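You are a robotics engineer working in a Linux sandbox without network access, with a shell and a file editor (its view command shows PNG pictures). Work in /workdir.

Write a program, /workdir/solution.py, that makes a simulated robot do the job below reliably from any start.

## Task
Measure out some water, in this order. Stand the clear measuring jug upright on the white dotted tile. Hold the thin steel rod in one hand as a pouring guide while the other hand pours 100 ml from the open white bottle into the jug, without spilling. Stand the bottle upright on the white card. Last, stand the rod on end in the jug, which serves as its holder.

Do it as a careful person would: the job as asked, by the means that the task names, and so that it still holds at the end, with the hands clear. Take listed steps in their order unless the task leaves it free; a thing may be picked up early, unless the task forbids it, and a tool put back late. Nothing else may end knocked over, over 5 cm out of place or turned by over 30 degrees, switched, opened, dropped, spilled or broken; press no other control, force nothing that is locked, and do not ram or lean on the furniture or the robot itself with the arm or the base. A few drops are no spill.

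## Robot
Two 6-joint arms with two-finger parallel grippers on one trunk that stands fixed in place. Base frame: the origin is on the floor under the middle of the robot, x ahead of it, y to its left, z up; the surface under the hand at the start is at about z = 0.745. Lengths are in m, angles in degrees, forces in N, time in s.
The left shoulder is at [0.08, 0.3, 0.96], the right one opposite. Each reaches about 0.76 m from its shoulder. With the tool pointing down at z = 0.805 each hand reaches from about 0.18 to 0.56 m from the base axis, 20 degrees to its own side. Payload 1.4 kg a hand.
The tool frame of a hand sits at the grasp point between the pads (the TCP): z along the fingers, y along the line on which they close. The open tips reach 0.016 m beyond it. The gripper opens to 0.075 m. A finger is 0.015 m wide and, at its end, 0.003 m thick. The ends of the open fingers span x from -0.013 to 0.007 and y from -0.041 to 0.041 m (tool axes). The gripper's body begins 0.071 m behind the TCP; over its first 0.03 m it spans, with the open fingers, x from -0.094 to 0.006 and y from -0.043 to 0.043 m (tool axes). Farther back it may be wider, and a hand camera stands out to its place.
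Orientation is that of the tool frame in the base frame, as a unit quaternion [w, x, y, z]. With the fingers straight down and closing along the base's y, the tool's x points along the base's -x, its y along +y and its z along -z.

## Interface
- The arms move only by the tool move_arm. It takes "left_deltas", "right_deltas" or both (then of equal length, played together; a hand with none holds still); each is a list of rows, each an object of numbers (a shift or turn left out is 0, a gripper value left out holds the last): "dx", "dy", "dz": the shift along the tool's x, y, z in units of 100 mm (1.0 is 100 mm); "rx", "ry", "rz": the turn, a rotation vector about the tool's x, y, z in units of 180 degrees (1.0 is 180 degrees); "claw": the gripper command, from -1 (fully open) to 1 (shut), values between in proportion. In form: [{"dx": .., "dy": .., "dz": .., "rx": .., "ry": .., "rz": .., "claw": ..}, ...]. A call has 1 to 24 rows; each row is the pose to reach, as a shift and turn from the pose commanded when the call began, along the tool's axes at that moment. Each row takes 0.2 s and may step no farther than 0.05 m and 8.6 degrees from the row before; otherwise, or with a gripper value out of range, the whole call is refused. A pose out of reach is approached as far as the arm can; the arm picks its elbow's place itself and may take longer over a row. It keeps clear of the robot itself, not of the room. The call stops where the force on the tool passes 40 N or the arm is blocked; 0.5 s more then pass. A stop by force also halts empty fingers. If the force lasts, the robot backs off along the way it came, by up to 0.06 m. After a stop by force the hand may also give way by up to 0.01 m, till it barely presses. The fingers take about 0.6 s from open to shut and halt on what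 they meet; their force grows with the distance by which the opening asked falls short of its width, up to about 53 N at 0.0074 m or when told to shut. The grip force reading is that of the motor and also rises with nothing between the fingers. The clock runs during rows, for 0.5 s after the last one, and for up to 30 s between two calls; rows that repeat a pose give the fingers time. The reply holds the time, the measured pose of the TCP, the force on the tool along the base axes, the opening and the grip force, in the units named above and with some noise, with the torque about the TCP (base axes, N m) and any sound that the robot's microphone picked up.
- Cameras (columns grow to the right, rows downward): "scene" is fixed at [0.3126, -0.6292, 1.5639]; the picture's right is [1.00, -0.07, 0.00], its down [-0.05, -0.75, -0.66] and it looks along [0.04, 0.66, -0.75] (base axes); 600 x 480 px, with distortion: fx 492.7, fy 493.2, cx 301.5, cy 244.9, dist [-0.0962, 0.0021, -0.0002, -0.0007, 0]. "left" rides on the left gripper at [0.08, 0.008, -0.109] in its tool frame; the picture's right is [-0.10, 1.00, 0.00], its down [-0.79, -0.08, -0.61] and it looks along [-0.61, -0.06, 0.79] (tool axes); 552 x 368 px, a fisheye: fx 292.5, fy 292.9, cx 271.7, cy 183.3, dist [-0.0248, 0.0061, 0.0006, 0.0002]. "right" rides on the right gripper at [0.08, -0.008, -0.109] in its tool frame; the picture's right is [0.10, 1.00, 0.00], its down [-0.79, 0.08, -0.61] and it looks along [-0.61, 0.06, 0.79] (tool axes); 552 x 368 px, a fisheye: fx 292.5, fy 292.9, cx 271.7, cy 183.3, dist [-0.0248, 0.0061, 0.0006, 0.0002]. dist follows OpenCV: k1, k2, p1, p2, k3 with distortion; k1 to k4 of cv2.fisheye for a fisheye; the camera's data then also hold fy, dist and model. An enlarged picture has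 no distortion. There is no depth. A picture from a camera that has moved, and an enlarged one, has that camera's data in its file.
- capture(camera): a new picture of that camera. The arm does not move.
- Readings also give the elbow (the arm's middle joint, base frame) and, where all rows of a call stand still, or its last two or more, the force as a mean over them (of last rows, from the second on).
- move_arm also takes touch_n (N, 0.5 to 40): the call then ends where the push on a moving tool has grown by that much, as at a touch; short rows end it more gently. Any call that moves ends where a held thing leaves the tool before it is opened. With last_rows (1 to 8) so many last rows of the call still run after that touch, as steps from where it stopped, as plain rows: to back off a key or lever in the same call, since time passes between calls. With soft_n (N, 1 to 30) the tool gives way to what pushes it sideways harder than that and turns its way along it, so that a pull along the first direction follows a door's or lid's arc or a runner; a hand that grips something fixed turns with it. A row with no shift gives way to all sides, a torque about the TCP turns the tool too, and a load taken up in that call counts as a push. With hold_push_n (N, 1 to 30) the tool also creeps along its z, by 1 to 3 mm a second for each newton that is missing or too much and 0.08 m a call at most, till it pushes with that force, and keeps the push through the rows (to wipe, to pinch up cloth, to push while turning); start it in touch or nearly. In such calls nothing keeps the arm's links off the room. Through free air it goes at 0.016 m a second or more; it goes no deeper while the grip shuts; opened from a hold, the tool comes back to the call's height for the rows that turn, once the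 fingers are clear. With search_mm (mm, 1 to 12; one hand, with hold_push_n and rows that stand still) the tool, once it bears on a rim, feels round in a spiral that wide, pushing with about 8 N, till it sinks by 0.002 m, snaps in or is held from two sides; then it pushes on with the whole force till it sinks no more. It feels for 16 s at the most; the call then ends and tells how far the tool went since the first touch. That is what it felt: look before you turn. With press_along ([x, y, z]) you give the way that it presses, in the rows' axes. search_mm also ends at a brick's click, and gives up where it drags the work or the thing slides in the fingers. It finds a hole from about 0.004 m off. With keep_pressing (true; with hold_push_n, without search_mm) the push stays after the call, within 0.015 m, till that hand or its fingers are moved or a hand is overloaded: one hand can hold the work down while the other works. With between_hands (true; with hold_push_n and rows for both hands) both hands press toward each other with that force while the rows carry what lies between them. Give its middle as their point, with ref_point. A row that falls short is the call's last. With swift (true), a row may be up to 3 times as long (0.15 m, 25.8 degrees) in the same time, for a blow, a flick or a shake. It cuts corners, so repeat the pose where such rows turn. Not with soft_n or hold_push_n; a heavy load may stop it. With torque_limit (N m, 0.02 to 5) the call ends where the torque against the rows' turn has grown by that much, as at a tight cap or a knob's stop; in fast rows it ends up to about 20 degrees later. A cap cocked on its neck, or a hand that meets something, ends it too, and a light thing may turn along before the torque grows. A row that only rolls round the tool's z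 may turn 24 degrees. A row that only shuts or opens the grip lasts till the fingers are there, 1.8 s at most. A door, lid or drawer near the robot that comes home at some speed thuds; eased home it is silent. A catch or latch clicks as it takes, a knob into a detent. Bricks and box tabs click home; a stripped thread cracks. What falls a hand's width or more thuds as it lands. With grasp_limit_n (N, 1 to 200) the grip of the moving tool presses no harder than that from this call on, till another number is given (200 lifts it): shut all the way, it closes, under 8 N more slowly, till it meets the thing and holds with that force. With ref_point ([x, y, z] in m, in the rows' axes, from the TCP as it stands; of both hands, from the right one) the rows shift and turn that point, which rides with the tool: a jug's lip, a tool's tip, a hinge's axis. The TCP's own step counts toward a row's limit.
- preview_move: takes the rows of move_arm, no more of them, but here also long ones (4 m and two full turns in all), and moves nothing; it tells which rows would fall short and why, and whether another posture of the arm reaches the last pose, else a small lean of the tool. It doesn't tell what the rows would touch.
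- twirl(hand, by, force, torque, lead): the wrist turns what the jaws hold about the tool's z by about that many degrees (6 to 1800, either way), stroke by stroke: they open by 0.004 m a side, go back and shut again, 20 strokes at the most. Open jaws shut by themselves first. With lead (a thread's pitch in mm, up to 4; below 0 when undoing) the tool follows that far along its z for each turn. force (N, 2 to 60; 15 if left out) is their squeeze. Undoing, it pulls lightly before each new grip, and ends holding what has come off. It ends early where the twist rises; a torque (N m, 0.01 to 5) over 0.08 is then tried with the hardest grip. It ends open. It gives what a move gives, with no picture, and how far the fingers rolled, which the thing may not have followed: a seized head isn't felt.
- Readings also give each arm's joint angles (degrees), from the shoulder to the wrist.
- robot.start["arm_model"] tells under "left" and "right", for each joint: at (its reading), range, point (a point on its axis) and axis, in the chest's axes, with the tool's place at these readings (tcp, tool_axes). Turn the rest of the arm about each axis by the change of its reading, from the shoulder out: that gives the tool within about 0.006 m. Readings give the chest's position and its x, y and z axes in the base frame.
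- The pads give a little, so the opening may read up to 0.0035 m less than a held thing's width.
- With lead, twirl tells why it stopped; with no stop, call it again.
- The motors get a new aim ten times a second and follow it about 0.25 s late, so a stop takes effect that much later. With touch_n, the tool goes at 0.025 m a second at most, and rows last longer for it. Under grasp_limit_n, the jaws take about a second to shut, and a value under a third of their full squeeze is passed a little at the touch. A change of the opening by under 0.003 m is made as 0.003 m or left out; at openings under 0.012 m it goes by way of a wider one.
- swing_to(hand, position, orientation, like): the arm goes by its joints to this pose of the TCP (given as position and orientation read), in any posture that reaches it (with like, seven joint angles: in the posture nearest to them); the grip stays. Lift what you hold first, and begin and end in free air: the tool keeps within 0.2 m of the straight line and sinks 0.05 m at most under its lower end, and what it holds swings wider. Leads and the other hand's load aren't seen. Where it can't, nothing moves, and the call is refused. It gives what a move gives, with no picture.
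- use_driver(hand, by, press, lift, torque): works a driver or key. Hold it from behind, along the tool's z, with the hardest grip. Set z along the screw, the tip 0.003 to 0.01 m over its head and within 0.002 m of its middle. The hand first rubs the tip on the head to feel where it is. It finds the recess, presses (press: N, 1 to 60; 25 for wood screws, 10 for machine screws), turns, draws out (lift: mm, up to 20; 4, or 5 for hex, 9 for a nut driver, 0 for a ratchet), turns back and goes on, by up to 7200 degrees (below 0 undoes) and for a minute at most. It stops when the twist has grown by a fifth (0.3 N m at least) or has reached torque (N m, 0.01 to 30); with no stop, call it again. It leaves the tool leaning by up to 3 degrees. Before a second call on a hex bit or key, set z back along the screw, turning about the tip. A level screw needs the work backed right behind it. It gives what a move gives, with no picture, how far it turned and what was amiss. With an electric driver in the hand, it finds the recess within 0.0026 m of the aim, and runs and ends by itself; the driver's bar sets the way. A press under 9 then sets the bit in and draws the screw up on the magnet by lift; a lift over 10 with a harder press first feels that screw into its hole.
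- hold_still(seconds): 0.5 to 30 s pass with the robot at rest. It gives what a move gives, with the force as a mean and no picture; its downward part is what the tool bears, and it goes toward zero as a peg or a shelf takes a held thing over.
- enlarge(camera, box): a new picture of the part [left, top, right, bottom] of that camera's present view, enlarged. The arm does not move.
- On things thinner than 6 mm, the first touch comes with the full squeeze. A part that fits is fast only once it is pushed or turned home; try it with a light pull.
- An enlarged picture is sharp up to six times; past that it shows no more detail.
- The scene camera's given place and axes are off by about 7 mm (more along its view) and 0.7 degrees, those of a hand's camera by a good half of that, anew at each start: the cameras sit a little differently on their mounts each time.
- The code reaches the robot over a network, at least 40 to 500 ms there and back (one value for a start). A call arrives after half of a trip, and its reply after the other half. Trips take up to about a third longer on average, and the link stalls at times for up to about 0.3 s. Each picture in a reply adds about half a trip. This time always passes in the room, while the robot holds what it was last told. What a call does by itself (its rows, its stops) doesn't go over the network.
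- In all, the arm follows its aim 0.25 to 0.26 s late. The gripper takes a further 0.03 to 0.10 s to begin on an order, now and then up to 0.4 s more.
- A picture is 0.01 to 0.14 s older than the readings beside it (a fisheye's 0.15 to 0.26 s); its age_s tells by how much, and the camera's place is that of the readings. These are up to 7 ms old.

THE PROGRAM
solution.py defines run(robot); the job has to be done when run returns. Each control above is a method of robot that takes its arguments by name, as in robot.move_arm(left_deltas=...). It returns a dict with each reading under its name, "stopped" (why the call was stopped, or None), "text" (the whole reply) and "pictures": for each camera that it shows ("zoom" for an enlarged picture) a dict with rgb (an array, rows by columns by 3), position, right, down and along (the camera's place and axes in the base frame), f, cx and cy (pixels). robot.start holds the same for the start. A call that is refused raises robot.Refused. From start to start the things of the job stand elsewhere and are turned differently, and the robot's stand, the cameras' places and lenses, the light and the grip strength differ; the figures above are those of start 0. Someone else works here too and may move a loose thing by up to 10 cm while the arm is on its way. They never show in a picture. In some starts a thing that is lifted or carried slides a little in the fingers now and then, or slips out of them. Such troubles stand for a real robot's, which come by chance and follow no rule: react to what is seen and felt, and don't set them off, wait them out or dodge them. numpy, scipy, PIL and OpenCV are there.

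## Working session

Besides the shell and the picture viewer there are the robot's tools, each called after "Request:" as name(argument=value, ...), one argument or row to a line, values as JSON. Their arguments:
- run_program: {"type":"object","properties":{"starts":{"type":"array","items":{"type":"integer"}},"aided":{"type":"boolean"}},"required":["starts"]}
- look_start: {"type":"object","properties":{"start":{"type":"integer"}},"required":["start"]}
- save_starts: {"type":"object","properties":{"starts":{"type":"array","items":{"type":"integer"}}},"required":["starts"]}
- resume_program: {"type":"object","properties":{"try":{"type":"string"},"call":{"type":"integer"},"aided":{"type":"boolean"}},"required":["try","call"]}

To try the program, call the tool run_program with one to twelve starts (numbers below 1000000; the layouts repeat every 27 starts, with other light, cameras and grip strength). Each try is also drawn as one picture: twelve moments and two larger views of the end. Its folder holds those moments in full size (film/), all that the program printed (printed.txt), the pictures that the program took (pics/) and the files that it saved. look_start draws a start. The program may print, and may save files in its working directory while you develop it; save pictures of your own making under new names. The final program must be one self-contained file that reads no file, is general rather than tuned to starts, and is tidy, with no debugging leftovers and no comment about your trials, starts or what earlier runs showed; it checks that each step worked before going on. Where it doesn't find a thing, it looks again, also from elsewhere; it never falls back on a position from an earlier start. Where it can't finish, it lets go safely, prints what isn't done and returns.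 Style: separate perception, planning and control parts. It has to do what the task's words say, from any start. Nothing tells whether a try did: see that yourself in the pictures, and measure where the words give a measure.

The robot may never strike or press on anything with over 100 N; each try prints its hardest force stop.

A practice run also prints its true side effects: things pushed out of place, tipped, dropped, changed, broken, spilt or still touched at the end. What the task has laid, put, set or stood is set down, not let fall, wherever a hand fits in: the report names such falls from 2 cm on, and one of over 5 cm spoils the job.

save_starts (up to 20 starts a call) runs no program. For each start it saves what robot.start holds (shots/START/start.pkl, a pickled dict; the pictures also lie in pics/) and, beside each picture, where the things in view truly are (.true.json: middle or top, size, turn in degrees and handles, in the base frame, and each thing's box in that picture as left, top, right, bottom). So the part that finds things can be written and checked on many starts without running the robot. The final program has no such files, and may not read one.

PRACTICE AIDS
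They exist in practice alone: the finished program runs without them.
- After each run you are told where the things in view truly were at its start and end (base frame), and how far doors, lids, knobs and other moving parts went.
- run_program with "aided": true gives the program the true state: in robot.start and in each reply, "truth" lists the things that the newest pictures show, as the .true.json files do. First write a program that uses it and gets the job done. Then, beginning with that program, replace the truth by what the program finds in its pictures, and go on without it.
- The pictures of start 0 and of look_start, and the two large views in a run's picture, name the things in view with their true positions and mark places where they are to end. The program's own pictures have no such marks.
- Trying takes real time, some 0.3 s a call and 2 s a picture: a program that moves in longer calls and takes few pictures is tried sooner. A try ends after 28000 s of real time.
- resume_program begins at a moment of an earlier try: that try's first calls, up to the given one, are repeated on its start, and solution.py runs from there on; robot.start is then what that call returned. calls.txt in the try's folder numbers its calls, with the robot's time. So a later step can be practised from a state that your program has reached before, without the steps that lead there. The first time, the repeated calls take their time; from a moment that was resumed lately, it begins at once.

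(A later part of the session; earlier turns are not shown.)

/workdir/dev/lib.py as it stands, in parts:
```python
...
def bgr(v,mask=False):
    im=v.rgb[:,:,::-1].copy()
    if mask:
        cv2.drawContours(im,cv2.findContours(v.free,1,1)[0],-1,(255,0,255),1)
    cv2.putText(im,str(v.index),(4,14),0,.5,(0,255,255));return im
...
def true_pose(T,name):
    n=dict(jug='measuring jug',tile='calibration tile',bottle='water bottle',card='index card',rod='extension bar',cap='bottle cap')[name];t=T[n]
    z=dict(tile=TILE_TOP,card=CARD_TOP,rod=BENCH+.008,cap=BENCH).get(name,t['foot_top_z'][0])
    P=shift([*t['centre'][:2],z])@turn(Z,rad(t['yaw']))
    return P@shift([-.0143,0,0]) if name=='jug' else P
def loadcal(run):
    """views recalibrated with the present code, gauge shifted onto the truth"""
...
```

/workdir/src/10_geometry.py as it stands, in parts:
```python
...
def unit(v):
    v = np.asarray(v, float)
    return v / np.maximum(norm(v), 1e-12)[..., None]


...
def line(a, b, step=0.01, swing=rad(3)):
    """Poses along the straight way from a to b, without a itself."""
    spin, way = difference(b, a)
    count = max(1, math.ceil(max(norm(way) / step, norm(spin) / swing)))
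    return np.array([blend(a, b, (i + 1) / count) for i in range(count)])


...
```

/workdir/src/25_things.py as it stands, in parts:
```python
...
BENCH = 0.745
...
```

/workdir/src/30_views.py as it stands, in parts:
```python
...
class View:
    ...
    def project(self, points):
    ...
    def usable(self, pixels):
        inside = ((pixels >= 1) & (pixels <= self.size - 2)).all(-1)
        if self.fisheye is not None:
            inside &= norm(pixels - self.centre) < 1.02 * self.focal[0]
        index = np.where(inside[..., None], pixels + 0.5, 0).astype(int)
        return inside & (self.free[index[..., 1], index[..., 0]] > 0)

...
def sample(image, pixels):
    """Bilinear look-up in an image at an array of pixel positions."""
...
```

```bash
cd /workdir && cat src/50_control.py dev/rec.py dev/lib.py exp/lib4.py exp/e6.py
```

```text
# ======================================================================================
# Control
# ======================================================================================

MAX_ROWS = 24


class Link:
    """The robot's calls, and its newest readings."""

    def __init__(self, robot):
        self.robot, self.readings = robot, robot.start

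    def call(self, name, **arguments):
        try:
            reply = getattr(self.robot, name)(**arguments)
        except self.robot.Refused as refusal:
            raise Trouble(f"the robot refused {name}: {refusal}") from None
        if "left_position" in reply:
            self.readings = reply
        return reply

    def wait(self, seconds):
        self.call("hold_still", seconds=seconds)


class Arm:
    """Moves one arm to true poses, and takes pictures with its camera."""

    def __init__(self, link, name):
        self.link, self.name = link, name
        self.command = self.read_pose()
        self.trim = np.zeros(6)  # added to the commanded joint angles to make up for friction and load
        self.load = np.empty((0, 4))  # what the hand carries, as balls in the tool frame
        picture = link.call("capture", camera=name)["pictures"][name]
        self.model = ArmModel(name, inverse(self.command) @ camera_pose(picture))

    def reading(self, what):
        return self.link.readings[f"{self.name}_{what}"]

    def read_pose(self):
        pose = shift(self.reading("position"))
        pose[:3, :3] = Rotation.from_quat(np.roll(self.reading("orientation"), -1)).as_matrix()
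        return pose

    @property
    def gap(self):
        return self.reading("finger_gap")

    @property
    def joints(self):
        return self.model.true_joints(self.read_pose())

    @property
    def pose(self):
        return self.model.tool(self.joints)

    @property
    def wanted(self):
        """The joint angles that the present command is meant to give."""
        return self.model.true_joints(self.command) - self.trim

    def balls(self):
        return np.vstack([hand_balls(self.gap), self.load])

    def send(self, commands, gap=None, **options):
        """Play commanded poses, one a row. Returns why the robot stopped, or None."""
        for first in range(0, len(commands), MAX_ROWS):
            part = commands[first:first + MAX_ROWS]
            steps = inverse(self.command) @ part
            values = np.c_[steps[:, :3, 3] * 10, rotation_vector(steps) / math.pi]
            rows = [dict(zip(("dx", "dy", "dz", "rx", "ry", "rz"), map(float, row))) for row in values]
            if gap is not None:
                rows[0]["claw"] = float(np.clip(1 - 2 * gap / FULL_GAP, -1, 1))
            stopped = self.link.call("move_arm", **{f"{self.name}_deltas": rows}, **options)["stopped"]
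            if stopped:
                self.command, self.trim = self.read_pose(), np.zeros(6)
                return stopped
            self.command = part[-1]
        return None

    def follow(self, postures, step=0.035, swing=rad(7), **options):
        """Pass through closely spaced joint postures, at no more than this step and swing a row."""
        poses = [self.command, *self.model.read_tool(np.array(postures) + self.trim)]
        spin, way = difference(np.array(poses[1:]), np.array(poses[:-1]))
        progress = np.r_[0, np.cumsum(np.maximum(norm(way) / step, norm(spin) / swing) + 1e-9)]
        count = math.ceil(progress[-1]) + 1
        # Half steps at both ends make for a soft start and stop.
        marks = np.r_[(np.arange(count - 1) + 0.5) / (count - 1), 1] * progress[-1]
        index = np.interp(marks, progress, np.arange(len(poses)))
        below = np.minimum(index.astype(int), len(poses) - 2)
        return self.send(np.array([blend(poses[i], poses[i + 1], at - i) for i, at in zip(below, index)]), **options)

    def travel(self, route, **options):
        """Go through free air by way of these joint postures."""
        corners, self.trim = [self.wanted, *route], np.zeros(6)
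        postures = np.vstack([np.linspace(a, b, int(np.abs(b - a).max() / 0.02) + 2)[1:]
                              for a, b in zip(corners, corners[1:])])
        self.insist(self.follow(postures, **options))

    def reach(self, *poses, step=0.02, swing=rad(5), **options):
        """Take the tool along straight lines through these true poses. Returns why it stopped, or None."""
        corners = [self.model.tool(self.wanted), *poses]
        postures = self.model.solve(np.concatenate([line(a, b) for a, b in zip(corners, corners[1:])]))
        if not np.isfinite(postures).all():
            raise Trouble(f"a pose is out of the {self.name} arm's reach")
        return self.follow(postures, step, swing, **options)

    def glide(self, *poses, **options):
        self.insist(self.reach(*poses, **options))

    def insist(self, stopped):
        if stopped:
            raise Trouble(f"the {self.name} arm was stopped: {stopped}")

    def settle(self, tolerance=0.0012):
        """Work off the lag that friction and load leave."""
        wanted = self.wanted
        for _ in range(4):
            spin, way = difference(self.model.tool(wanted), self.pose)
            if norm(way) < tolerance and norm(spin) < 8 * tolerance:
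                return
            self.trim = np.clip(self.trim + wanted - self.joints, -0.06, 0.06)
            self.insist(self.follow([wanted]))

    def grip(self, gap, **options):
        self.send(np.array([self.command] * 3), gap, **options)

    def look(self):
        picture = self.link.call("capture", camera=self.name)["pictures"][self.name]
        return View(picture, self.model, self.gap)

    def zoom(self, wide, points):
        picture = self.link.call("enlarge", camera=self.name, box=wide.box_round(points))["pictures"]["zoom"]
        return View(picture, self.model, self.gap)



# ---- dev recorder
import pickle as _pickle, time as _time, os as _os
np.set_printoptions(precision=4,suppress=True,linewidth=170)
_REC={'views':[],'calls':0,'truth':None,'tag':''}
_call=Link.call
def _rec_call(self,name,**a):
    r=_call(self,name,**a);_REC['calls']+=1;_REC['t']=r.get('time',_REC.get('t'))
    if r.get('truth'):
        _REC['truth']={**(_REC['truth'] or {}),**{t['name']:dict(t,call=_REC['calls']) for t in r['truth']}}
    if r.get('stopped'): print('  [stop]',_REC['calls'],name,r['stopped'])
    if 'sound' in r['text'] or 'hear' in r['text']: print('  [sound]',_REC['calls'],[l for l in r['text'].split('\n') if 'sound' in l or 'hear' in l])
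    return r
Link.call=_rec_call
_vinit=View.__init__
def _rec_view(self,picture,model,gap):
    _vinit(self,picture,model,gap)
    p={k:v for k,v in picture.items() if k!='rgb'};p['png']=cv2.imencode('.png',picture['rgb'])[1]
    _REC['views'].append(dict(picture=p,hand=model.name,gap=gap,errors=model.errors.copy(),mount=model.read_mount,truth=_REC['truth'],call=_REC['calls'],tag=_REC['tag'],t=_REC.get('t')))
View.__init__=_rec_view
_send=Arm.send;_REC['moves']=[]
def _rec_send(self,commands,gap=None,**o):
    q0=solve_joints(self.model.read_base,self.read_pose());r=_send(self,commands,gap,**o)
    _REC['moves'].append(dict(hand=self.name,call=_REC['calls'],tag=_REC['tag'],cmd=solve_joints(self.model.read_base,commands),q0=q0,q=solve_joints(self.model.read_base,self.read_pose()),stop=r,F=self.reading('wrist_force'),gap=self.gap,grip=self.reading('grip_force'),trim=self.trim.copy(),t=self.link.readings['time']))
    return r
Arm.send=_rec_send
def tag(t): _REC['tag']=t
_run=run
def run(robot):
    t=_time.time()
    if robot.start.get('truth'): _REC['truth']={x['name']:x for x in robot.start['truth']}
    try: _run(robot)
    finally:
        _pickle.dump(_REC['views'],open('views.pkl','wb'));_pickle.dump(_REC['moves'],open('moves.pkl','wb'));print('real time',round(_time.time()-t),'calls',_REC['calls'],'pictures',len(_REC['views']))
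import glob,pickle,sys,os
for _f in sorted(glob.glob('/workdir/src/[0-5]*.py')): exec(compile(open(_f).read(),_f,'exec'))
from common import tile as montage
np.set_printoptions(precision=4,suppress=True,linewidth=170)
def load(run,final=True):
    d=glob.glob(f'/workdir/runs/{run}*')[0] if not run.startswith('/') else run
    L=pickle.load(open(d+'/views.pkl','rb'));last={r['hand']:r['errors'] for r in L};out=[]
    for r in L:
        m=ArmModel(r['hand'],r['mount']);m.set_errors(last[r['hand']] if final else r['errors'])
        p=dict(r['picture']);p['rgb']=cv2.imdecode(p['png'],1);v=View(p,m,r['gap']);v.tag=r['tag'];v.truth=r['truth'];v.call=r['call'];v.index=len(out);out.append(v)
    return out
def bgr(v,mask=False):
    im=v.rgb[:,:,::-1].copy()
    if mask:
        cv2.drawContours(im,cv2.findContours(v.free,1,1)[0],-1,(255,0,255),1)
    cv2.putText(im,str(v.index),(4,14),0,.5,(0,255,255));return im
def dots(im,v,pts,col=(0,0,255),s=1):
    for u in v.project(np.reshape(pts,(-1,3))):
        if np.isfinite(u).all() and np.abs(u).max()<5000: cv2.circle(im,tuple(((u+.5)*s*16-8).astype(int)),8,col,-1,cv2.LINE_AA,4)
    return im

def true_pose(T,name):
    n=dict(jug='measuring jug',tile='calibration tile',bottle='water bottle',card='index card',rod='extension bar',cap='bottle cap')[name];t=T[n]
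    z=dict(tile=TILE_TOP,card=CARD_TOP,rod=BENCH+.008,cap=BENCH).get(name,t['foot_top_z'][0])
    P=shift([*t['centre'][:2],z])@turn(Z,rad(t['yaw']))
    return P@shift([-.0143,0,0]) if name=='jug' else P
def loadcal(run):
    """views recalibrated with the present code, gauge shifted onto the truth"""
    d=glob.glob(f'/workdir/runs/{run}*')[0] if not run.startswith('/') else run
    V=load(d,False);M={}
    for v in V: v.model=M.setdefault(v.model.name,v.model)
    T={}
    for v in V[::-1]: T.update(v.truth or {})
    f=d+'/recal.pkl'
    if not os.path.exists(f):
        for m in M.values(): m.set_errors(np.zeros(18))
        S=[];c=true_pose(T,'tile')[:3,3]
        for v in V:
            if v.tag=='cal' and v.fisheye is None:
                v.locate();P=find_dots(v,c)
                if P is not None: S.append((v,P))
        P,mis=calibrate(list(M.values()),S)
        if mis.max()>2.5:
            S.pop(mis.argmax());P,mis=calibrate(list(M.values()),S)
        off=min([apply(P,s*TILE_MIDDLE)-c for s in (1,-1)],key=lambda o:-1) if math.cos(yaw_of(P)-yaw_of(true_pose(T,'tile')))>0 else apply(P,-TILE_MIDDLE)-c
        print('gauge',off.round(4),mis.max().round(1))
        for m in M.values(): m.errors[3:6]-=off
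        pickle.dump({h:m.errors for h,m in M.items()},open(f,'wb'))
    for h,e in pickle.load(open(f,'rb')).items(): M[h].set_errors(e)
    for v in V: v.locate()
    return V,T
def heat(a,lo=None,hi=None):
    lo=np.nanmin(a) if lo is None else lo;hi=np.nanmax(a) if hi is None else hi
    return cv2.applyColorMap(np.clip(np.nan_to_num((a-lo)/(hi-lo))*255,0,255).astype(np.uint8),cv2.COLORMAP_INFERNO)
def scene_from_truth(T):
    sc=Scene(T['bottle cap']['centre'][0]-.34)
    def P(n,z): t=T[n];return shift([*t['centre'][:2],z])@turn(Z,rad(t['yaw']))
    sc.poses=dict(jug=P('measuring jug',T['measuring jug']['foot_top_z'][0])@shift([-.0143,0,0]),tile=P('calibration tile',TILE_TOP),bottle=P('water bottle',T['water bottle']['foot_top_z'][0]),card=P('index card',CARD_TOP),rod=P('extension bar',BENCH+.008),cap=P('bottle cap',BENCH))
    return sc
def space(arms,arm,sc,without=(),gap=None,load=None):
    o=[a for a in arms.values() if a is not arm][0]
    hand=np.vstack([hand_balls(arm.gap if gap is None else gap),arm.load if load is None else load])
    return Space(arm.model,hand,obstacles(sc,without)+[cluster(np.c_[arm_balls(o.model,o.joints,o.balls())])])
def goto(arms,arm,sc,q,without=()):
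    if q.shape==(4,4): q=arm.model.solve(q)
    r=space(arms,arm,sc,without).route(arm.joints,q)
    if r is None: raise Trouble('no route')
    arm.travel(r)
def prelude(robot,n=7):
    link=Link(robot);link.wait(.5);arms={h:Arm(link,h) for h in SIDES};L,R=arms['left'],arms['right']
    a=L.pose;a[0,3]=.28;L.glide(a,tool_pose([.28,.3,1.0],0,rad(75)))
    a=R.pose;a[2,3]=.93;a[0,3]=min(a[0,3],.48);R.glide(a,tool_pose([a[0,3],-.32,1.0],0,rad(75)))
    sc=scene_from_truth(_REC['truth']);c=sc.place('tile');sight=[];tag('cal')
    for arm in arms.values():
        sp=space(arms,arm,sc);arm.home=arm.joints
        V=sp.viewpoints(c,.06,(.2,.36),(rad(35),rad(88)))
        for q in varied(V,arm.joints,n):
            r=sp.route(arm.joints,q)
            if r is None: print('no route');continue
            arm.travel(r);w=arm.look();z=arm.zoom(w,ring(c,.085));T=tile_in_camera(z,c)
            if T is None: print('no tile',len(_REC['views'])-1)
            else: sight.append((arm.model,z.read_tool,T))
        arm.travel(sp.route(arm.joints,arm.home))
    T,mis=calibrate([a.model for a in arms.values()],sight);off=apply(T,TILE_MIDDLE)-c;print('cal',off,mis.round(1))
    for a in arms.values():   # gauge onto truth
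        e=a.model.errors.copy();e[3:6]-=off;a.model.set_errors(e);print(a.name,'errors',list(map(float,e.round(6))))
    return link,arms,sc
def rim_grasps():
    angle,side,pitch=grid(rad(np.r_[-135:-44:15,45:136:15]),(-1,1),rad([30,45,60,75,90]))
    z=JUG_HEIGHT-.015
    return turn(Z,angle)@shift([jug_radius(z),0,z])@turn(Y,JUG_TAPER)@tool_pose([0,0,0],side*math.pi/2,pitch),pitch
def rep(arm,t=''):
    print(t,_REC['calls'],arm.name,'gap',arm.gap,'grip',arm.reading('grip_force'),'F',arm.reading('wrist_force'),'z',arm.pose[:3,3])
def tr(n):
    t=_REC['truth'][n];print('   truth',{k:v for k,v in t.items() if k not in('box','size','handles')})
def move_jug(link,arms,sc):
    G,pitch=rim_grasps();back=shift([0,0,-.06]);best=[]
    yaws=rad(np.arange(-20,200,15));goals=shift(sc.place('tile'))@turn(Z,yaws)
    for arm in arms.values():
        sp=space(arms,arm,sc,('jug',),.035)
        pick=np.minimum(sp.room(sc['jug']@G),sp.room(sc['jug']@G@back))
        P=goals[:,None]@G;put=np.minimum(sp.room(P),sp.room(P@back))
        score=np.minimum(np.minimum(pick,put),.04)+.004*pitch-.003*np.abs(yaws-rad(45))[:,None]
        for k in np.argsort(-score.ravel())[:20]:
            i,j=np.unravel_index(k,score.shape);best.append((score[i,j],arm,G[j],goals[i]))
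    best.sort(key=lambda b:-b[0])
    for s,arm,g,goal in best:
        load=placed(inverse(g),jug_balls());sp=space(arms,arm,sc,('jug',),.005,load)
        a=shift([0,0,.03])@sc['jug']@g;b=shift([0,0,.014])@goal@g
        r=sp.room_along(a,b);print('jug plan',arm.name,s,r)
        if r>.006: break
    tag('jug');arm.grip(.035);goto(arms,arm,sc,sc['jug']@g@back);arm.look()
    arm.glide(sc['jug']@g);arm.settle(sc['jug']@g);rep(arm,'at');arm.look();arm.grip(0);rep(arm,'shut');tr('measuring jug')
    arm.glide(a);arm.settle(a);rep(arm,'up');arm.look();tr('measuring jug');arm.glide(b);arm.settle(b);rep(arm,'over');arm.look();tr('measuring jug')
    print(arm.glide(shift([0,0,-.003])@goal@g,step=.005));rep(arm,'down');arm.look();tr('measuring jug')
    arm.grip(.035);rep(arm,'open');arm.glide(goal@g@back);arm.look();tr('measuring jug');sc.poses['jug']=goal
    goto(arms,arm,sc,arm.home)
def pour_pose(jug, psi, tilt):
    back=np.interp(tilt,rad([0,45,60,100]),[.10,.03,.025,.025]);up=np.interp(tilt,rad([0,25,45,60,80,100]),[.06,.075,.072,.05,.035,.03])
    return shift(jug[:3,3]+[0,0,JUG_HEIGHT])@turn(Z,psi)@shift([-back,0,up])@turn(Y,tilt)@shift([-BOTTLE_LIP,0,-BOTTLE_HEIGHT])

def resumed(robot,run='008'):
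    link=Link(robot);link.wait(.5);arms={h:Arm(link,h) for h in SIDES}
    E=dict(left=[-0.001668, -0.002306, 0.012217, 0.016999, -0.005268, -0.006385, 0.000249, -0.01019, -0.000742, 0.107884, 0.027721, -0.002683, -0.004327, -0.001415, -0.00074, -0.001029, -0.002285, -0.007182],right=[-0.006707, -0.024463, 0.013544, -0.011191, -0.007306, -0.003968, 0.000276, 0.004988, -0.013938, -0.052222, 0.021534, 0.004629, 0.00407, -0.0022, -0.002794, 0.002146, 0.001519, 0.0103])
    for h in arms: arms[h].model.set_errors(np.array(E[h]));arms[h].home=arms[h].joints
    T={n:dict(centre=c,yaw=y,foot_top_z=[z]) for n,c,y,z in [('measuring jug',[.32,-.057],101,.761),('calibration tile',[.317,-.067],104,0),('extension bar',[.356,.167],127,0),('water bottle',[.391,-.187],163,.745),('index card',[.517,-.262],-20,0),('bottle cap',[.58,.27],0,0)]}
    return link,arms,scene_from_truth(T)
def park(h): return tool_pose([.27,.33*SIDES[h],1.0],-rad(20)*SIDES[h],rad(78))
def run(robot):
    link=Link(robot);link.wait(.5);arms={h:Arm(link,h) for h in SIDES};L,R=arms['left'],arms['right']
    a=L.pose;a[0,3]=.28;L.glide(a,park('left'))
    a=R.pose;a[2,3]=.93;a[0,3]=min(a[0,3],.48);R.glide(a,tool_pose([a[0,3],-.32,1.0],0,rad(75)),park('right'))
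    tag('survey');sc=Scene();slab=block([.15,-.5,0],[2,.5,.94])
    def sp_(arm):
        o=[a for a in arms.values() if a is not arm][0]
        return Space(arm.model,arm.balls(),obstacles(sc)+[slab,cluster(np.c_[arm_balls(o.model,o.joints,o.balls())])])
    for h,arm in arms.items():
        arm.home=arm.joints;arm.look();s=SIDES[h]
        for P in (tool_pose([.27,.13*s,1.0],-rad(25)*s,rad(80)),tool_pose([.25,.0,1.0],-rad(0)*s,rad(85)),tool_pose([.3,.22*s,1.0],-rad(80)*s,rad(80))):
            q=arm.model.solve(P);print(h,sp_(arm).clearance(q));r=sp_(arm).route(arm.joints,q)
            if r: arm.travel(r);arm.look()
        arm.travel(sp_(arm).route(arm.joints,arm.home))
    true=scene_from_truth(_REC['truth']);sc.bench_edge=true.bench_edge;c=true.place('tile');sight=[];tag('cal')
    for arm in arms.values():
        sp=sp_(arm)
        V=sp.viewpoints(c,.06,(.25,.42),(rad(35),rad(88)));print(len(V))
        for q in varied(V,arm.joints,10):
            r=sp.route(arm.joints,q)
            if r is None: print('no route');continue
            arm.travel(r);w=arm.look();z=arm.zoom(w,ring(c,.085));T=tile_in_camera(z,c)
            if T is None: print('no tile',len(_REC['views'])-1)
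            else: sight.append((arm.model,z.read_tool,T))
        arm.travel(sp.route(arm.joints,arm.home))
    T,mis=calibrate([a.model for a in arms.values()],sight);off=apply(T,TILE_MIDDLE)-c;print('cal',off,mis.round(1))
    for a in arms.values(): a.look();print(a.name,(a.model.errors/ERROR_SIZES).round(1))
```

```bash
cd /workdir && cat dev/j1.py dev/plan0.py dev/plan2.py exp/e4.py exp/e5.py dev/common.py; ls runs; cat runs/012_start100/printed.txt; ls runs/012_start100; cat shots/0/pics/*scene*.true.json | head -100
```

```text
from lib import *
import time
JUG=Lathe(((JUG_FOOT,0,JUG_RIM,JUG_HEIGHT,12),),((JUG_RIM,JUG_HEIGHT,20,True),(JUG_FOOT,0.002,12,True)))
BOT=Lathe(((.034,.01,.034,.12,10),),((.034,.098,6,False),(.034,.110,6,False),(.034,0.002,6,False),(.015,.188,8,True)))
ims=[]
for s in range(100,106):
    V,T=loadcal(f'012_start{s}');W=[v for v in V if v.fisheye is not None]
    e=T['bottle cap']['centre'][0]-.34;xs,ys=np.arange(e,e+.42,.005),np.arange(-.42,.45,.005);x,y=grid(xs,ys);P=shift(np.c_[x,y,0*x+BENCH]);row=[]
    for n,sh in (('jug',JUG),('bottle',BOT)):
        t=time.time();S=outline_score(sh,P,W,.002);k=S.argmax();far=norm(P[:,:2,3]-P[k,:2,3])>.03
        v,sc=refine(lambda a,sh_:outline_score(sh,shift(np.c_[a,0*a[:,0]+BENCH]),W,.001),P[k,:2,3],[.005,.005],4,30)
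        print(s,n,f'{time.time()-t:.1f}s',S[k].round(2),'second',S[far].max().round(2),'err',((v-true_pose(T,n)[:2,3])*1e3).round(1),sc.round(2))
        row.append(heat(S.reshape(len(xs),-1),0,.4))
    ims.append(np.vstack(row))
montage(ims,6,'a.png',1.3)
from lib import *
from common import truth,start
def scene_from_truth(T):
    sc=Scene(T['bottle cap']['centre'][0]-.34)
    def P(n,z): t=T[n];return shift([*t['centre'][:2],z])@turn(Z,rad(t['yaw']))
    sc.poses=dict(jug=P('measuring jug',T['measuring jug']['foot_top_z'][0])@shift([-.0143,0,0]),tile=P('calibration tile',TILE_TOP),bottle=P('water bottle',T['water bottle']['foot_top_z'][0]),card=P('index card',CARD_TOP),rod=P('extension bar',BENCH+.008),cap=P('bottle cap',BENCH))
    return sc
def models():
    v=load('007');return {h:[x.model for x in v if x.model.name==h][0] for h in SIDES}
if __name__=='__main__':
    import time
    M=models()
    for m in M.values(): m.set_errors(np.zeros(18))
    for s in range(27):
        sc=scene_from_truth(truth(s));m=M['right']
        # bottle grasp families
        al,pi_,ro,hh=grid(rad(np.arange(0,360,10)),rad([10,20,30,40]),[0,math.pi],[.085,.105])
        G=tool_pose(np.outer(hh,UP),al,pi_,ro)
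        B=shift(sc.place('bottle'))
        sp=Space(m,hand_balls(.075),obstacles(sc,('bottle',)))
        pick=np.minimum(sp.room(B@G),sp.room(B@G@shift([0,0,-.06])))
        ok=pick>.008
        sc.poses['jug']=shift(sc.place('tile'))@turn(Z,rad(45))
        sp=Space(m,hand_balls(.075),obstacles(sc,('bottle',)))
        yw=turn(Z,rad(np.arange(0,360,10)))
        C=shift(sc.place('card'))@yw[:,None]@G[ok]
        put=np.minimum(sp.room(C),sp.room(C@shift([0,0,-.05]))).max(0)
        out=[]
        for r in (0,math.pi):
            k=ro[ok]==r
            out.append(f"roll{r:.0f}: n={k.sum():3d} pick={pick[ok][k].max() if k.any() else 0:.3f} both={np.minimum(pick[ok],put)[k].max() if k.any() else 0:.3f}")
        print(s,*out)
from plan0 import *
def pour_pose(jug, psi, tilt):
    back=np.interp(tilt,rad([0,45,62]),[.10,.03,.015]);up=np.interp(tilt,rad([0,25,45,62]),[.06,.075,.075,.052])
    return shift(jug[:3,3]+[0,0,JUG_HEIGHT])@turn(Z,psi)@shift([-back,0,up])@turn(Y,tilt)@shift([-BOTTLE_LIP,0,-BOTTLE_HEIGHT])
M=models()
for m in M.values(): m.set_errors(np.zeros(18))
GR=[(15,.09,0),(20,.085,0),(25,.08,0),(30,.09,0),(15,.095,180),(25,.085,180),(35,.08,180)]
for s in range(27):
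    sc=scene_from_truth(truth(s));m=M['right'];ml=M['left']
    sc.poses['jug']=shift(sc.place('tile'))@turn(Z,rad(45));del sc.poses['rod']
    sp=Space(m,hand_balls(.068),obstacles(sc,('bottle',)));spl=Space(ml,hand_balls(.011),obstacles(sc,('bottle',)))
    out=[]
    for pi_,h,ro in GR:
        g0=tool_pose([0,0,h],0,rad(pi_),rad(ro));yw=turn(Z,rad(np.arange(0,360,5)))@g0
        P=shift(sc.place('bottle'))@yw;pick=np.minimum(sp.room(P),sp.room(P@shift([0,0,-.06]))).max()
        P=shift(sc.place('card'))@yw;put=np.minimum(sp.room(P),sp.room(P@shift([0,0,-.05]))).max()
        psi,sig=grid(rad(np.arange(-30,181,10)),rad(np.arange(-120,60,7.5)));G=turn(Z,sig)@g0
        r=np.min([sp.room(pour_pose(sc['jug'],psi,rad(t))@G) for t in (0,25,45,62,80,97)],0)
        out.append(f"{max(pick*1e3,-9):3.0f}/{max(put*1e3,-9):3.0f}/{max(r.max()*1e3,-9):3.0f}({np.degrees(psi[r.argmax()]):3.0f},{np.degrees(sig[r.argmax()]):3.0f})")
    print(f'{s:2d}',*out)
def scene_from_truth(T):
    sc=Scene(T['bottle cap']['centre'][0]-.34)
    def P(n,z): t=T[n];return shift([*t['centre'][:2],z])@turn(Z,rad(t['yaw']))
    sc.poses=dict(jug=P('measuring jug',T['measuring jug']['foot_top_z'][0])@shift([-.0143,0,0]),tile=P('calibration tile',TILE_TOP),bottle=P('water bottle',T['water bottle']['foot_top_z'][0]),card=P('index card',CARD_TOP),rod=P('extension bar',BENCH+.008),cap=P('bottle cap',BENCH))
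    return sc
def space(arms,arm,sc,without=(),gap=None,load=None):
    o=[a for a in arms.values() if a is not arm][0]
    hand=np.vstack([hand_balls(arm.gap if gap is None else gap),arm.load if load is None else load])
    return Space(arm.model,hand,obstacles(sc,without)+[cluster(np.c_[arm_balls(o.model,o.joints,o.balls())])])
def goto(arms,arm,sc,q,without=()):
    if q.shape==(4,4): q=arm.model.solve(q)
    r=space(arms,arm,sc,without).route(arm.joints,q)
    if r is None: raise Trouble('no route')
    arm.travel(r)
def prelude(robot,n=7):
    link=Link(robot);link.wait(.5);arms={h:Arm(link,h) for h in SIDES};L,R=arms['left'],arms['right']
    a=L.pose;a[0,3]=.28;L.glide(a,tool_pose([.28,.3,1.0],0,rad(75)))
    a=R.pose;a[2,3]=.93;a[0,3]=min(a[0,3],.48);R.glide(a,tool_pose([a[0,3],-.32,1.0],0,rad(75)))
    sc=scene_from_truth(_REC['truth']);c=sc.place('tile');sight=[];tag('cal')
    for arm in arms.values():
        sp=space(arms,arm,sc);arm.home=arm.joints
        V=sp.viewpoints(c,.06,(.2,.36),(rad(35),rad(88)))
        for q in varied(V,arm.joints,n):
            r=sp.route(arm.joints,q)
            if r is None: print('no route');continue
            arm.travel(r);w=arm.look();z=arm.zoom(w,ring(c,.085));T=tile_in_camera(z,c)
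            if T is None: print('no tile',len(_REC['views'])-1)
            else: sight.append((arm.model,z.read_tool,T))
        arm.travel(sp.route(arm.joints,arm.home))
    T,mis=calibrate([a.model for a in arms.values()],sight);off=apply(T,TILE_MIDDLE)-c;print('cal',off,mis.round(1))
    for a in arms.values():   # gauge onto truth
        e=a.model.errors.copy();e[3:6]-=off;a.model.set_errors(e);print(a.name,'errors',list(map(float,e.round(6))))
    return link,arms,sc
def rim_grasps():
    angle,side,pitch=grid(rad(np.r_[-135:-44:15,45:136:15]),(-1,1),rad([30,45,60,75,90]))
    z=JUG_HEIGHT-.015
    return turn(Z,angle)@shift([jug_radius(z),0,z])@turn(Y,JUG_TAPER)@tool_pose([0,0,0],side*math.pi/2,pitch),pitch
def rep(arm,t=''):
    print(t,_REC['calls'],arm.name,'gap',arm.gap,'grip',arm.reading('grip_force'),'F',arm.reading('wrist_force'),'z',arm.pose[:3,3])
def tr(n):
    t=_REC['truth'][n];print('   truth',{k:v for k,v in t.items() if k not in('box','size','handles')})
def move_jug(link,arms,sc):
    G,pitch=rim_grasps();back=shift([0,0,-.06]);best=[]
    yaws=rad(np.arange(-20,200,15));goals=shift(sc.place('tile'))@turn(Z,yaws)
    for arm in arms.values():
        sp=space(arms,arm,sc,('jug',),.035)
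        pick=np.minimum(sp.room(sc['jug']@G),sp.room(sc['jug']@G@back))
        P=goals[:,None]@G;put=np.minimum(sp.room(P),sp.room(P@back))
        score=np.minimum(np.minimum(pick,put),.04)+.004*pitch-.003*np.abs(yaws-rad(45))[:,None]
        for k in np.argsort(-score.ravel())[:20]:
            i,j=np.unravel_index(k,score.shape);best.append((score[i,j],arm,G[j],goals[i]))
    best.sort(key=lambda b:-b[0])
    for s,arm,g,goal in best:
        load=placed(inverse(g),jug_balls());sp=space(arms,arm,sc,('jug',),.005,load)
        a=shift([0,0,.03])@sc['jug']@g;b=shift([0,0,.014])@goal@g
        r=sp.room_along(a,b);print('jug plan',arm.name,s,r)
        if r>.006: break
    tag('jug');arm.grip(.035);goto(arms,arm,sc,sc['jug']@g@back);arm.look()
    arm.glide(sc['jug']@g);arm.settle(sc['jug']@g);rep(arm,'at');arm.look();arm.grip(0);rep(arm,'shut');tr('measuring jug')
    arm.glide(a);arm.settle(a);rep(arm,'up');arm.look();tr('measuring jug');arm.glide(b);arm.settle(b);rep(arm,'over');arm.look();tr('measuring jug')
    print(arm.glide(shift([0,0,-.003])@goal@g,step=.005));rep(arm,'down');arm.look();tr('measuring jug')
    arm.grip(.035);rep(arm,'open');arm.glide(goal@g@back);arm.look();tr('measuring jug');sc.poses['jug']=goal
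    goto(arms,arm,sc,arm.home)
def pour_pose(jug, psi, tilt):
    back=np.interp(tilt,rad([0,45,60,100]),[.10,.03,.025,.025]);up=np.interp(tilt,rad([0,25,45,60,80,100]),[.06,.075,.072,.05,.035,.03])
    return shift(jug[:3,3]+[0,0,JUG_HEIGHT])@turn(Z,psi)@shift([-back,0,up])@turn(Y,tilt)@shift([-BOTTLE_LIP,0,-BOTTLE_HEIGHT])
def run(robot):
    link,arms,sc=prelude(robot);L,R=arms['left'],arms['right']
    move_jug(link,arms,sc)
    g0=tool_pose([0,0,.1],0,rad(15));sp=space(arms,R,sc,('bottle',),.075);back=shift([0,0,-.07])
    al=rad(np.arange(-180,180,5));P=shift(sc.place('bottle'))@turn(Z,al)@g0
    room=np.minimum(sp.room(P),sp.room(P@back));P=P[room.argmax()];print('bottle',room.max(),np.degrees(al[room.argmax()]))
    psi,sig=grid(rad(np.arange(60,150,10)),rad(np.arange(-90,10,5)));G=turn(Z,sig)@g0
    r=np.min([sp.room(pour_pose(sc['jug'],psi,rad(t))@G) for t in (0,25,45,60,80,100)],0);k=r.argmax();psi,g=psi[k],G[k];print('pour',r[k],np.degrees([psi,sig[k]]))
    tag('bottle');R.grip(.075);goto(arms,R,sc,P@back);R.look();R.glide(P@shift([0,0,-.04]));R.settle(P@shift([0,0,-.04]));R.look();R.glide(P,step=.01);R.settle(P);R.look();tr('water bottle');rep(R,'at')
    R.grip(0);rep(R,'shut');R.model.payload=.35;R.glide(shift([0,0,.03])@P);R.settle(shift([0,0,.03])@P);rep(R,'up');R.look();tr('water bottle')
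    R.glide(pour_pose(sc['jug'],psi,0)@g);R.look();tr('water bottle');del sc.poses['bottle'];R.load=placed(inverse(g),BOTTLE_BALLS)
    sp=space(arms,L,sc);c=sc.place('jug')+[0,0,.1]
    V=sp.viewpoints(c,.1,(.28,.34),(rad(10),rad(30)));E=(L.model.tool(V)@L.model.mount)[:,:3,3]-c
    q=V[np.abs(wrap(np.arctan2(E[:,1],E[:,0])-rad(60))).argmin()];goto(arms,L,sc,q);tag('pour')
    w=L.look();t0=0
    for t in [25,45]+list(range(50,96,3)):
        R.glide(*[pour_pose(sc['jug'],psi,rad(x))@g for x in np.linspace(t0,t,4)[1:]],swing=rad(3));t0=t;link.wait(1)
        B=R.pose@inverse(g);print('tilt',t,np.degrees(math.acos(B[2,2])).round(2),'call',_REC['calls'],'view',len(_REC['views']),R.reading('wrist_force'))
        L.zoom(w,np.vstack([ring(sc.place('jug'),.06),ring(sc.place('jug')+[0,0,.2],.06)]));tr('water bottle');tr('measuring jug')
        if t==80: print(link.readings['text'])
    R.glide(*[pour_pose(sc['jug'],psi,rad(x))@g for x in np.linspace(t0,0,20)[1:]]);L.look()
def run(robot):
    link,arms,sc=resumed(robot);L,R=arms['left'],arms['right'];tag('rod')
    g=tool_pose([.055,0,.0085],math.pi,rad(90))
    def arc(b): return rod@shift([-.075+.13*math.cos(b)-.055,0,.13*math.sin(b)])@g
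    rod=sc['rod']
    for force in (200,4,2,1):
        P=rod@g;print('force',force)
        L.grip(.035);goto(arms,L,sc,shift([0,0,.08])@P,('rod',))
        L.glide(shift([0,0,.02])@P);L.settle(shift([0,0,.02])@P);L.glide(P,step=.005);L.settle(P);rep(L,'at')
        L.grip(0,grasp_limit_n=force);link.wait(1);rep(L,'shut')
        b0=0
        for b in (10,20,30,40,60,80):
            s=L.glide(*[arc(rad(x)) for x in np.linspace(b0,b,4)],step=.01);rep(L,b);L.look();tr('extension bar');b0=b
            if s: break
        if not s:
            L.glide(*[arc(rad(x)) for x in np.linspace(b0,0,8)],step=.01)
        L.grip(.035);L.glide(shift([0,0,.03])@L.pose);L.look();tr('extension bar')
        t=_REC['truth']['extension bar'];rod=shift([*t['centre'][:2],BENCH+.008])@turn(Z,rad(t['yaw']))
import pickle,json,numpy as np,cv2
np.set_printoptions(precision=4,suppress=True,linewidth=170)
def start(s): return pickle.load(open(f'/workdir/shots/{s}/start.pkl','rb'))
def truth(s):
    T={}
    for c in ['scene','left','right']:
        for t in json.load(open(f'/workdir/shots/{s}/pics/000_{c}.true.json'))['things']: T[t['name']]=t
    return T
def rays(P,uv):
    uv=np.array(uv,float).reshape(-1,1,2)
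    K=np.array([[P['f'],0,P['cx']],[0,P.get('fy',P['f']),P['cy']],[0,0,1]])
    if P.get('model')=='fisheye': n=cv2.fisheye.undistortPoints(uv,K,np.array(P['dist'],float))
    elif 'dist' in P: n=cv2.undistortPoints(uv,K,np.array(P['dist'],float))
    else: n=cv2.undistortPoints(uv,K,None)
    n=n.reshape(-1,2);d=n[:,:1]*np.array(P['right'])+n[:,1:]*np.array(P['down'])+np.array(P['along'])
    return d/np.linalg.norm(d,axis=1,keepdims=True)
def tri(os_,ds):
    A=np.zeros((3,3));b=np.zeros(3)
    for o,d in zip(os_,ds):
        M=np.eye(3)-np.outer(d,d);A+=M;b+=M@o
    x=np.linalg.solve(A,b)
    return x,[round(float(np.linalg.norm(np.cross(x-o,d))),3) for o,d in zip(os_,ds)]
def tile(files,cols,out,scale=1):
    ims=[cv2.imread(f) if isinstance(f,str) else f for f in files]
    h=max(i.shape[0] for i in ims);w=max(i.shape[1] for i in ims)
    rows=(len(ims)+cols-1)//cols
    C=np.zeros((rows*h,cols*w,3),np.uint8)
    for k,i in enumerate(ims):
        if i.ndim==2: i=np.dstack([i]*3)
        C[k//cols*h:k//cols*h+i.shape[0],k%cols*w:k%cols*w+i.shape[1]]=i
    if scale!=1: C=cv2.resize(C,None,fx=scale,fy=scale,interpolation=cv2.INTER_AREA if scale<1 else cv2.INTER_CUBIC)
    cv2.imwrite(out,C)
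003_start12
004_start26
005_start26
006_start12
006_start8
007_start4
008_start0
009_start0
010_start0
011_start0
012_start100
012_start101
012_start102
012_start103
012_start104
012_start105
left 0.016615493068691957
left 0.03234910753046719
left -0.012844843954731809
right 0.016770926755129735
right 0.03234910753046719
right 0.043151922469877764
123
117
cal [-0.0092  0.0015  0.    ] [0.7 0.2 1.3 0.9 0.7 0.8 1.6 0.3 0.5 0.2 0.9 0.5 0.5 0.9 0.4 1.2 0.6 0.7 0.9 0.3]
left [ 0.5 -2.5  0.2  0.8  0.1  0.2  0.   0.3  0.7  1.1  0.4 -0.8 -0.   0.4 -0.2  1.3 -1.1  1.4]
right [-0.9 -1.6  0.7 -0.8 -0.1  0.1  0.1 -0.   0.1 -0.3  0.5 -1.9 -0.4  0.2  0.  -0.4  0.7 -0.6]
real time 117 calls 86 pictures 50
calls.txt
film
film.png
moves.pkl
pics
printed.txt
recal.pkl
solution.py
views.pkl
{"time_s": 0.0, "things": [{"name": "measuring jug", "centre": [0.571, -0.065, 0.817], "size": [0.173, 0.12, 0.145], "yaw": -155.0, "tilt": 0, "foot_top_z": [0.745, 0.89], "handles": [[0.498, -0.099, 0.825]], "box": [397, 221, 462, 277]}, {"name": "calibration tile", "centre": [0.317, -0.067, 0.753], "size": [0.1, 0.1, 0.016], "yaw": 104.0, "tilt": 0, "foot_top_z": [0.745, 0.761], "box": [257, 275, 316, 328]}, {"name": "extension bar", "centre": [0.356, 0.167, 0.754], "size": [0.15, 0.018, 0.019], "yaw": 127.0, "tilt": 0, "foot_top_z": [0.745, 0.764], "box": [278, 197, 296, 210]}, {"name": "water bottle", "centre": [0.391, -0.187, 0.839], "size": [0.068, 0.068, 0.188], "yaw": 163.0, "tilt": 0, "foot_top_z": [0.745, 0.933], "box": [311, 289, 352, 368]}, {"name": "index card", "centre": [0.517, -0.262, 0.746], "size": [0.127, 0.076, 0.002], "yaw": -20.0, "tilt": 0, "foot_top_z": [0.745, 0.747], "box": [368, 367, 441, 415]}, {"name": "bottle cap", "centre": [0.58, 0.27, 0.753], "size": [0.036, 0.036, 0.016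], "yaw": 0.0, "tilt": 0, "foot_top_z": [0.745, 0.761], "box": [379, 175, 395, 189]}]}
```

View /workdir/start0/pics/000_scene.png

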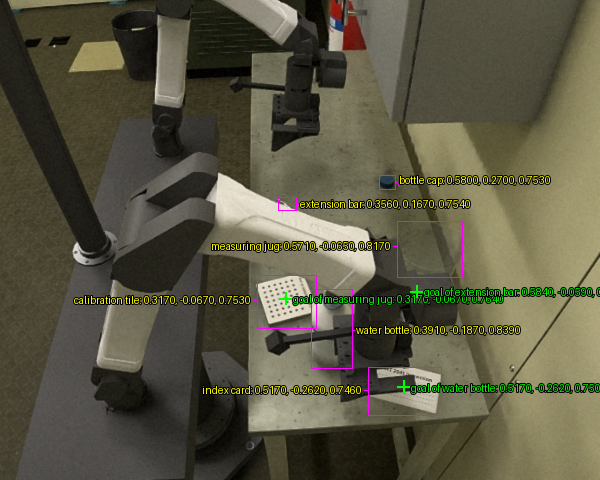

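```bash
cd /workdir/dev && cat > o2.py <<'E'
from lib import *
ims=[]
for s in range(100,106):
    V,T=loadcal(f'012_start{s}');W=[v for v in V if v.fisheye is not None]
    xs,ys=np.arange(.15,.85,.002),np.arange(-.42,.5,.002);x,y=np.meshgrid(xs,ys,indexing='ij');P=np.stack([x,y,0*x+BENCH],-1)
    st=[]
    for v in W:
        px=v.project(P);c=sample(v.rgb.astype(np.float32),px);c[~v.usable(px)]=np.nan;st.append(c)
    m=np.nan_to_num(np.nanmedian(np.array(st),0));ims.append(m[::-1,::-1,::-1].astype(np.uint8))
    print(s,T['bottle cap']['centre'][0]-.34,len(W))
montage(ims,3,'a.png',1)
V,T=loadcal('012_start101');montage([bgr(v,1) for v in V[:8]],4,'b.png',.65)
E
python3 o2.py 2>&1 | grep -v Warn
```

```text
100 0.23999999999999994 30
101 0.19 30
102 0.29 30
103 0.23999999999999994 30
104 0.23999999999999994 30
105 0.29 30
```

View /workdir/dev/a.png

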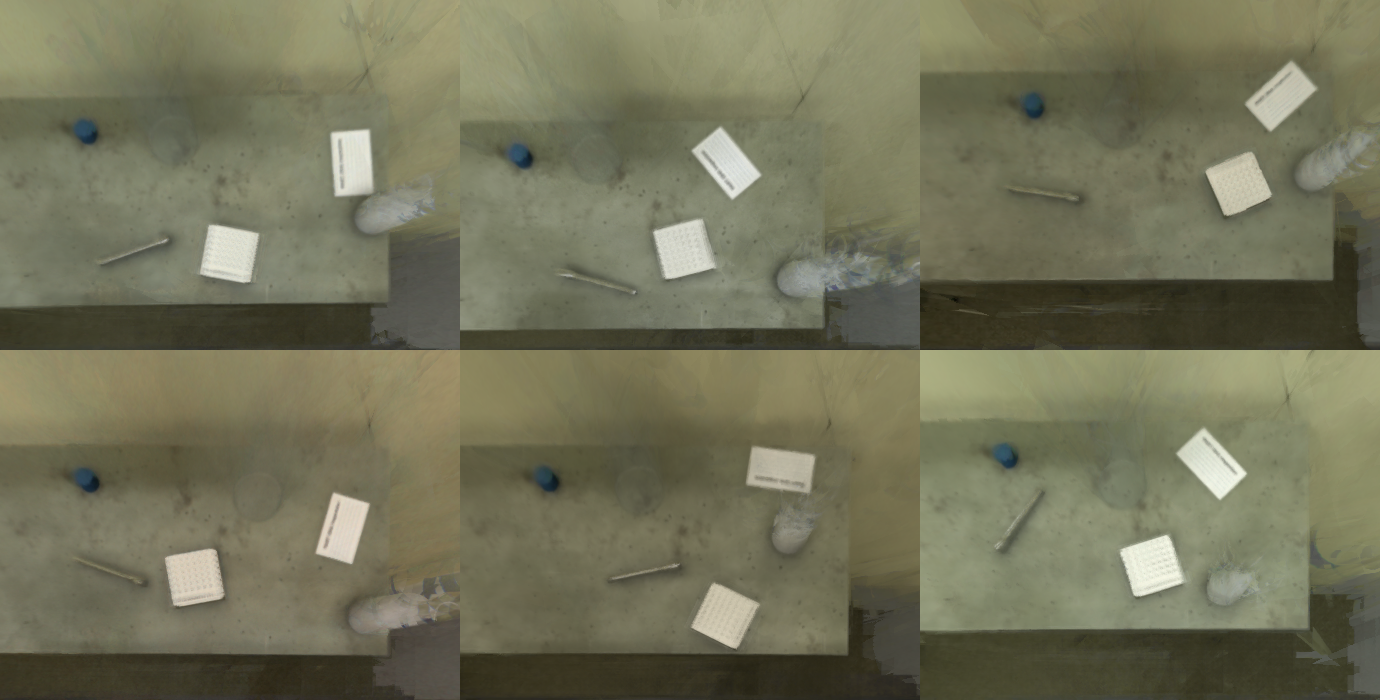

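View /workdir/dev/b.png

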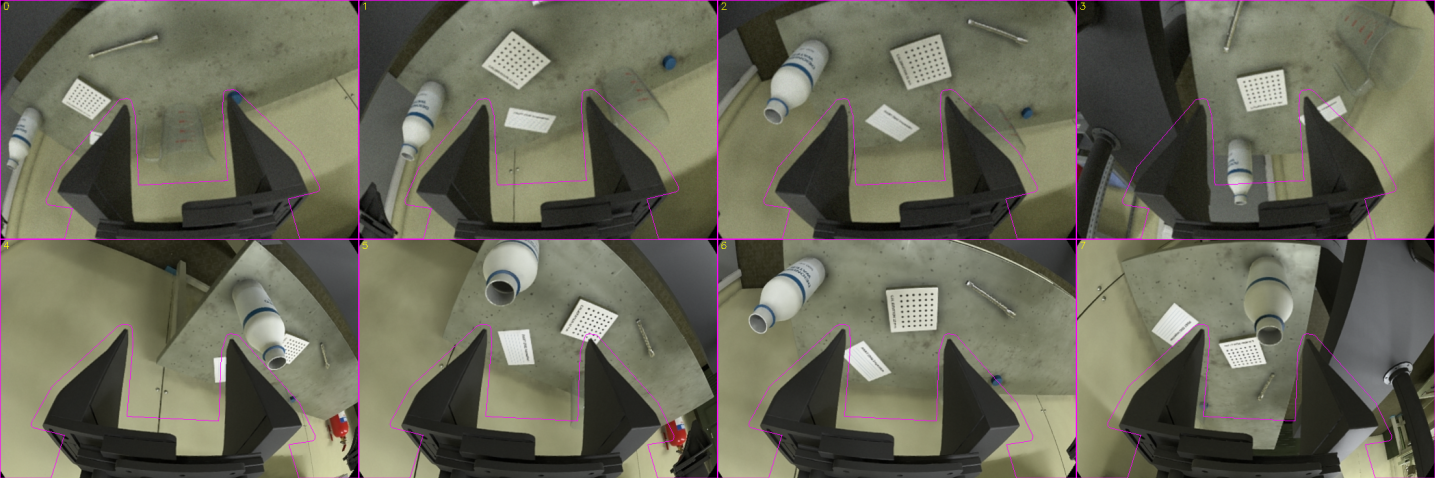

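```bash
cd /workdir/dev && cat > o3.py <<'E'
from lib import *
V,T=loadcal('007');R=true_pose(T,'rod');print(T['extension bar'],T['measuring jug'])
ims=[]
for i in (67,69,71,73):
    v=V[i];a,b=np.meshgrid(np.arange(-.095,.095,.0002),np.arange(-.02,.02,.0002))
    ray=unit(v.eye-R[:3,3]);side=unit(np.cross(ray,R[:3,0]))
    P=R[:3,3]+a[...,None]*R[:3,0]+b[...,None]*side
    im=sample(v.rgb,v.project(P))[:,:,::-1].copy()
    for k in range(-9,10): cv2.line(im,(475+50*k,0),(475+50*k,8),(0,255,255))
    for k in range(-3,4): cv2.line(im,(0,100+25*k),(8,100+25*k),(0,255,255))
    ims.append(im)
montage(ims,1,'a.png',1)
montage([bgr(V[i]) for i in (37,41,45,49,53,55)],3,'b.png',.8)
E
python3 o3.py 2>&1 | grep -v Warn
```

```text
gauge [-0.0022  0.0026  0.    ] 1.2
{'name': 'extension bar', 'centre': [0.386, 0.193, 0.754], 'size': [0.15, 0.018, 0.019], 'yaw': -70.0, 'tilt': 0, 'foot_top_z': [0.745, 0.764]} {'name': 'measuring jug', 'centre': [0.48, -0.065, 0.817], 'size': [0.173, 0.12, 0.145], 'yaw': -108.0, 'tilt': 0, 'foot_top_z': [0.745, 0.89], 'handles': [[0.455, -0.141, 0.825]]}
```

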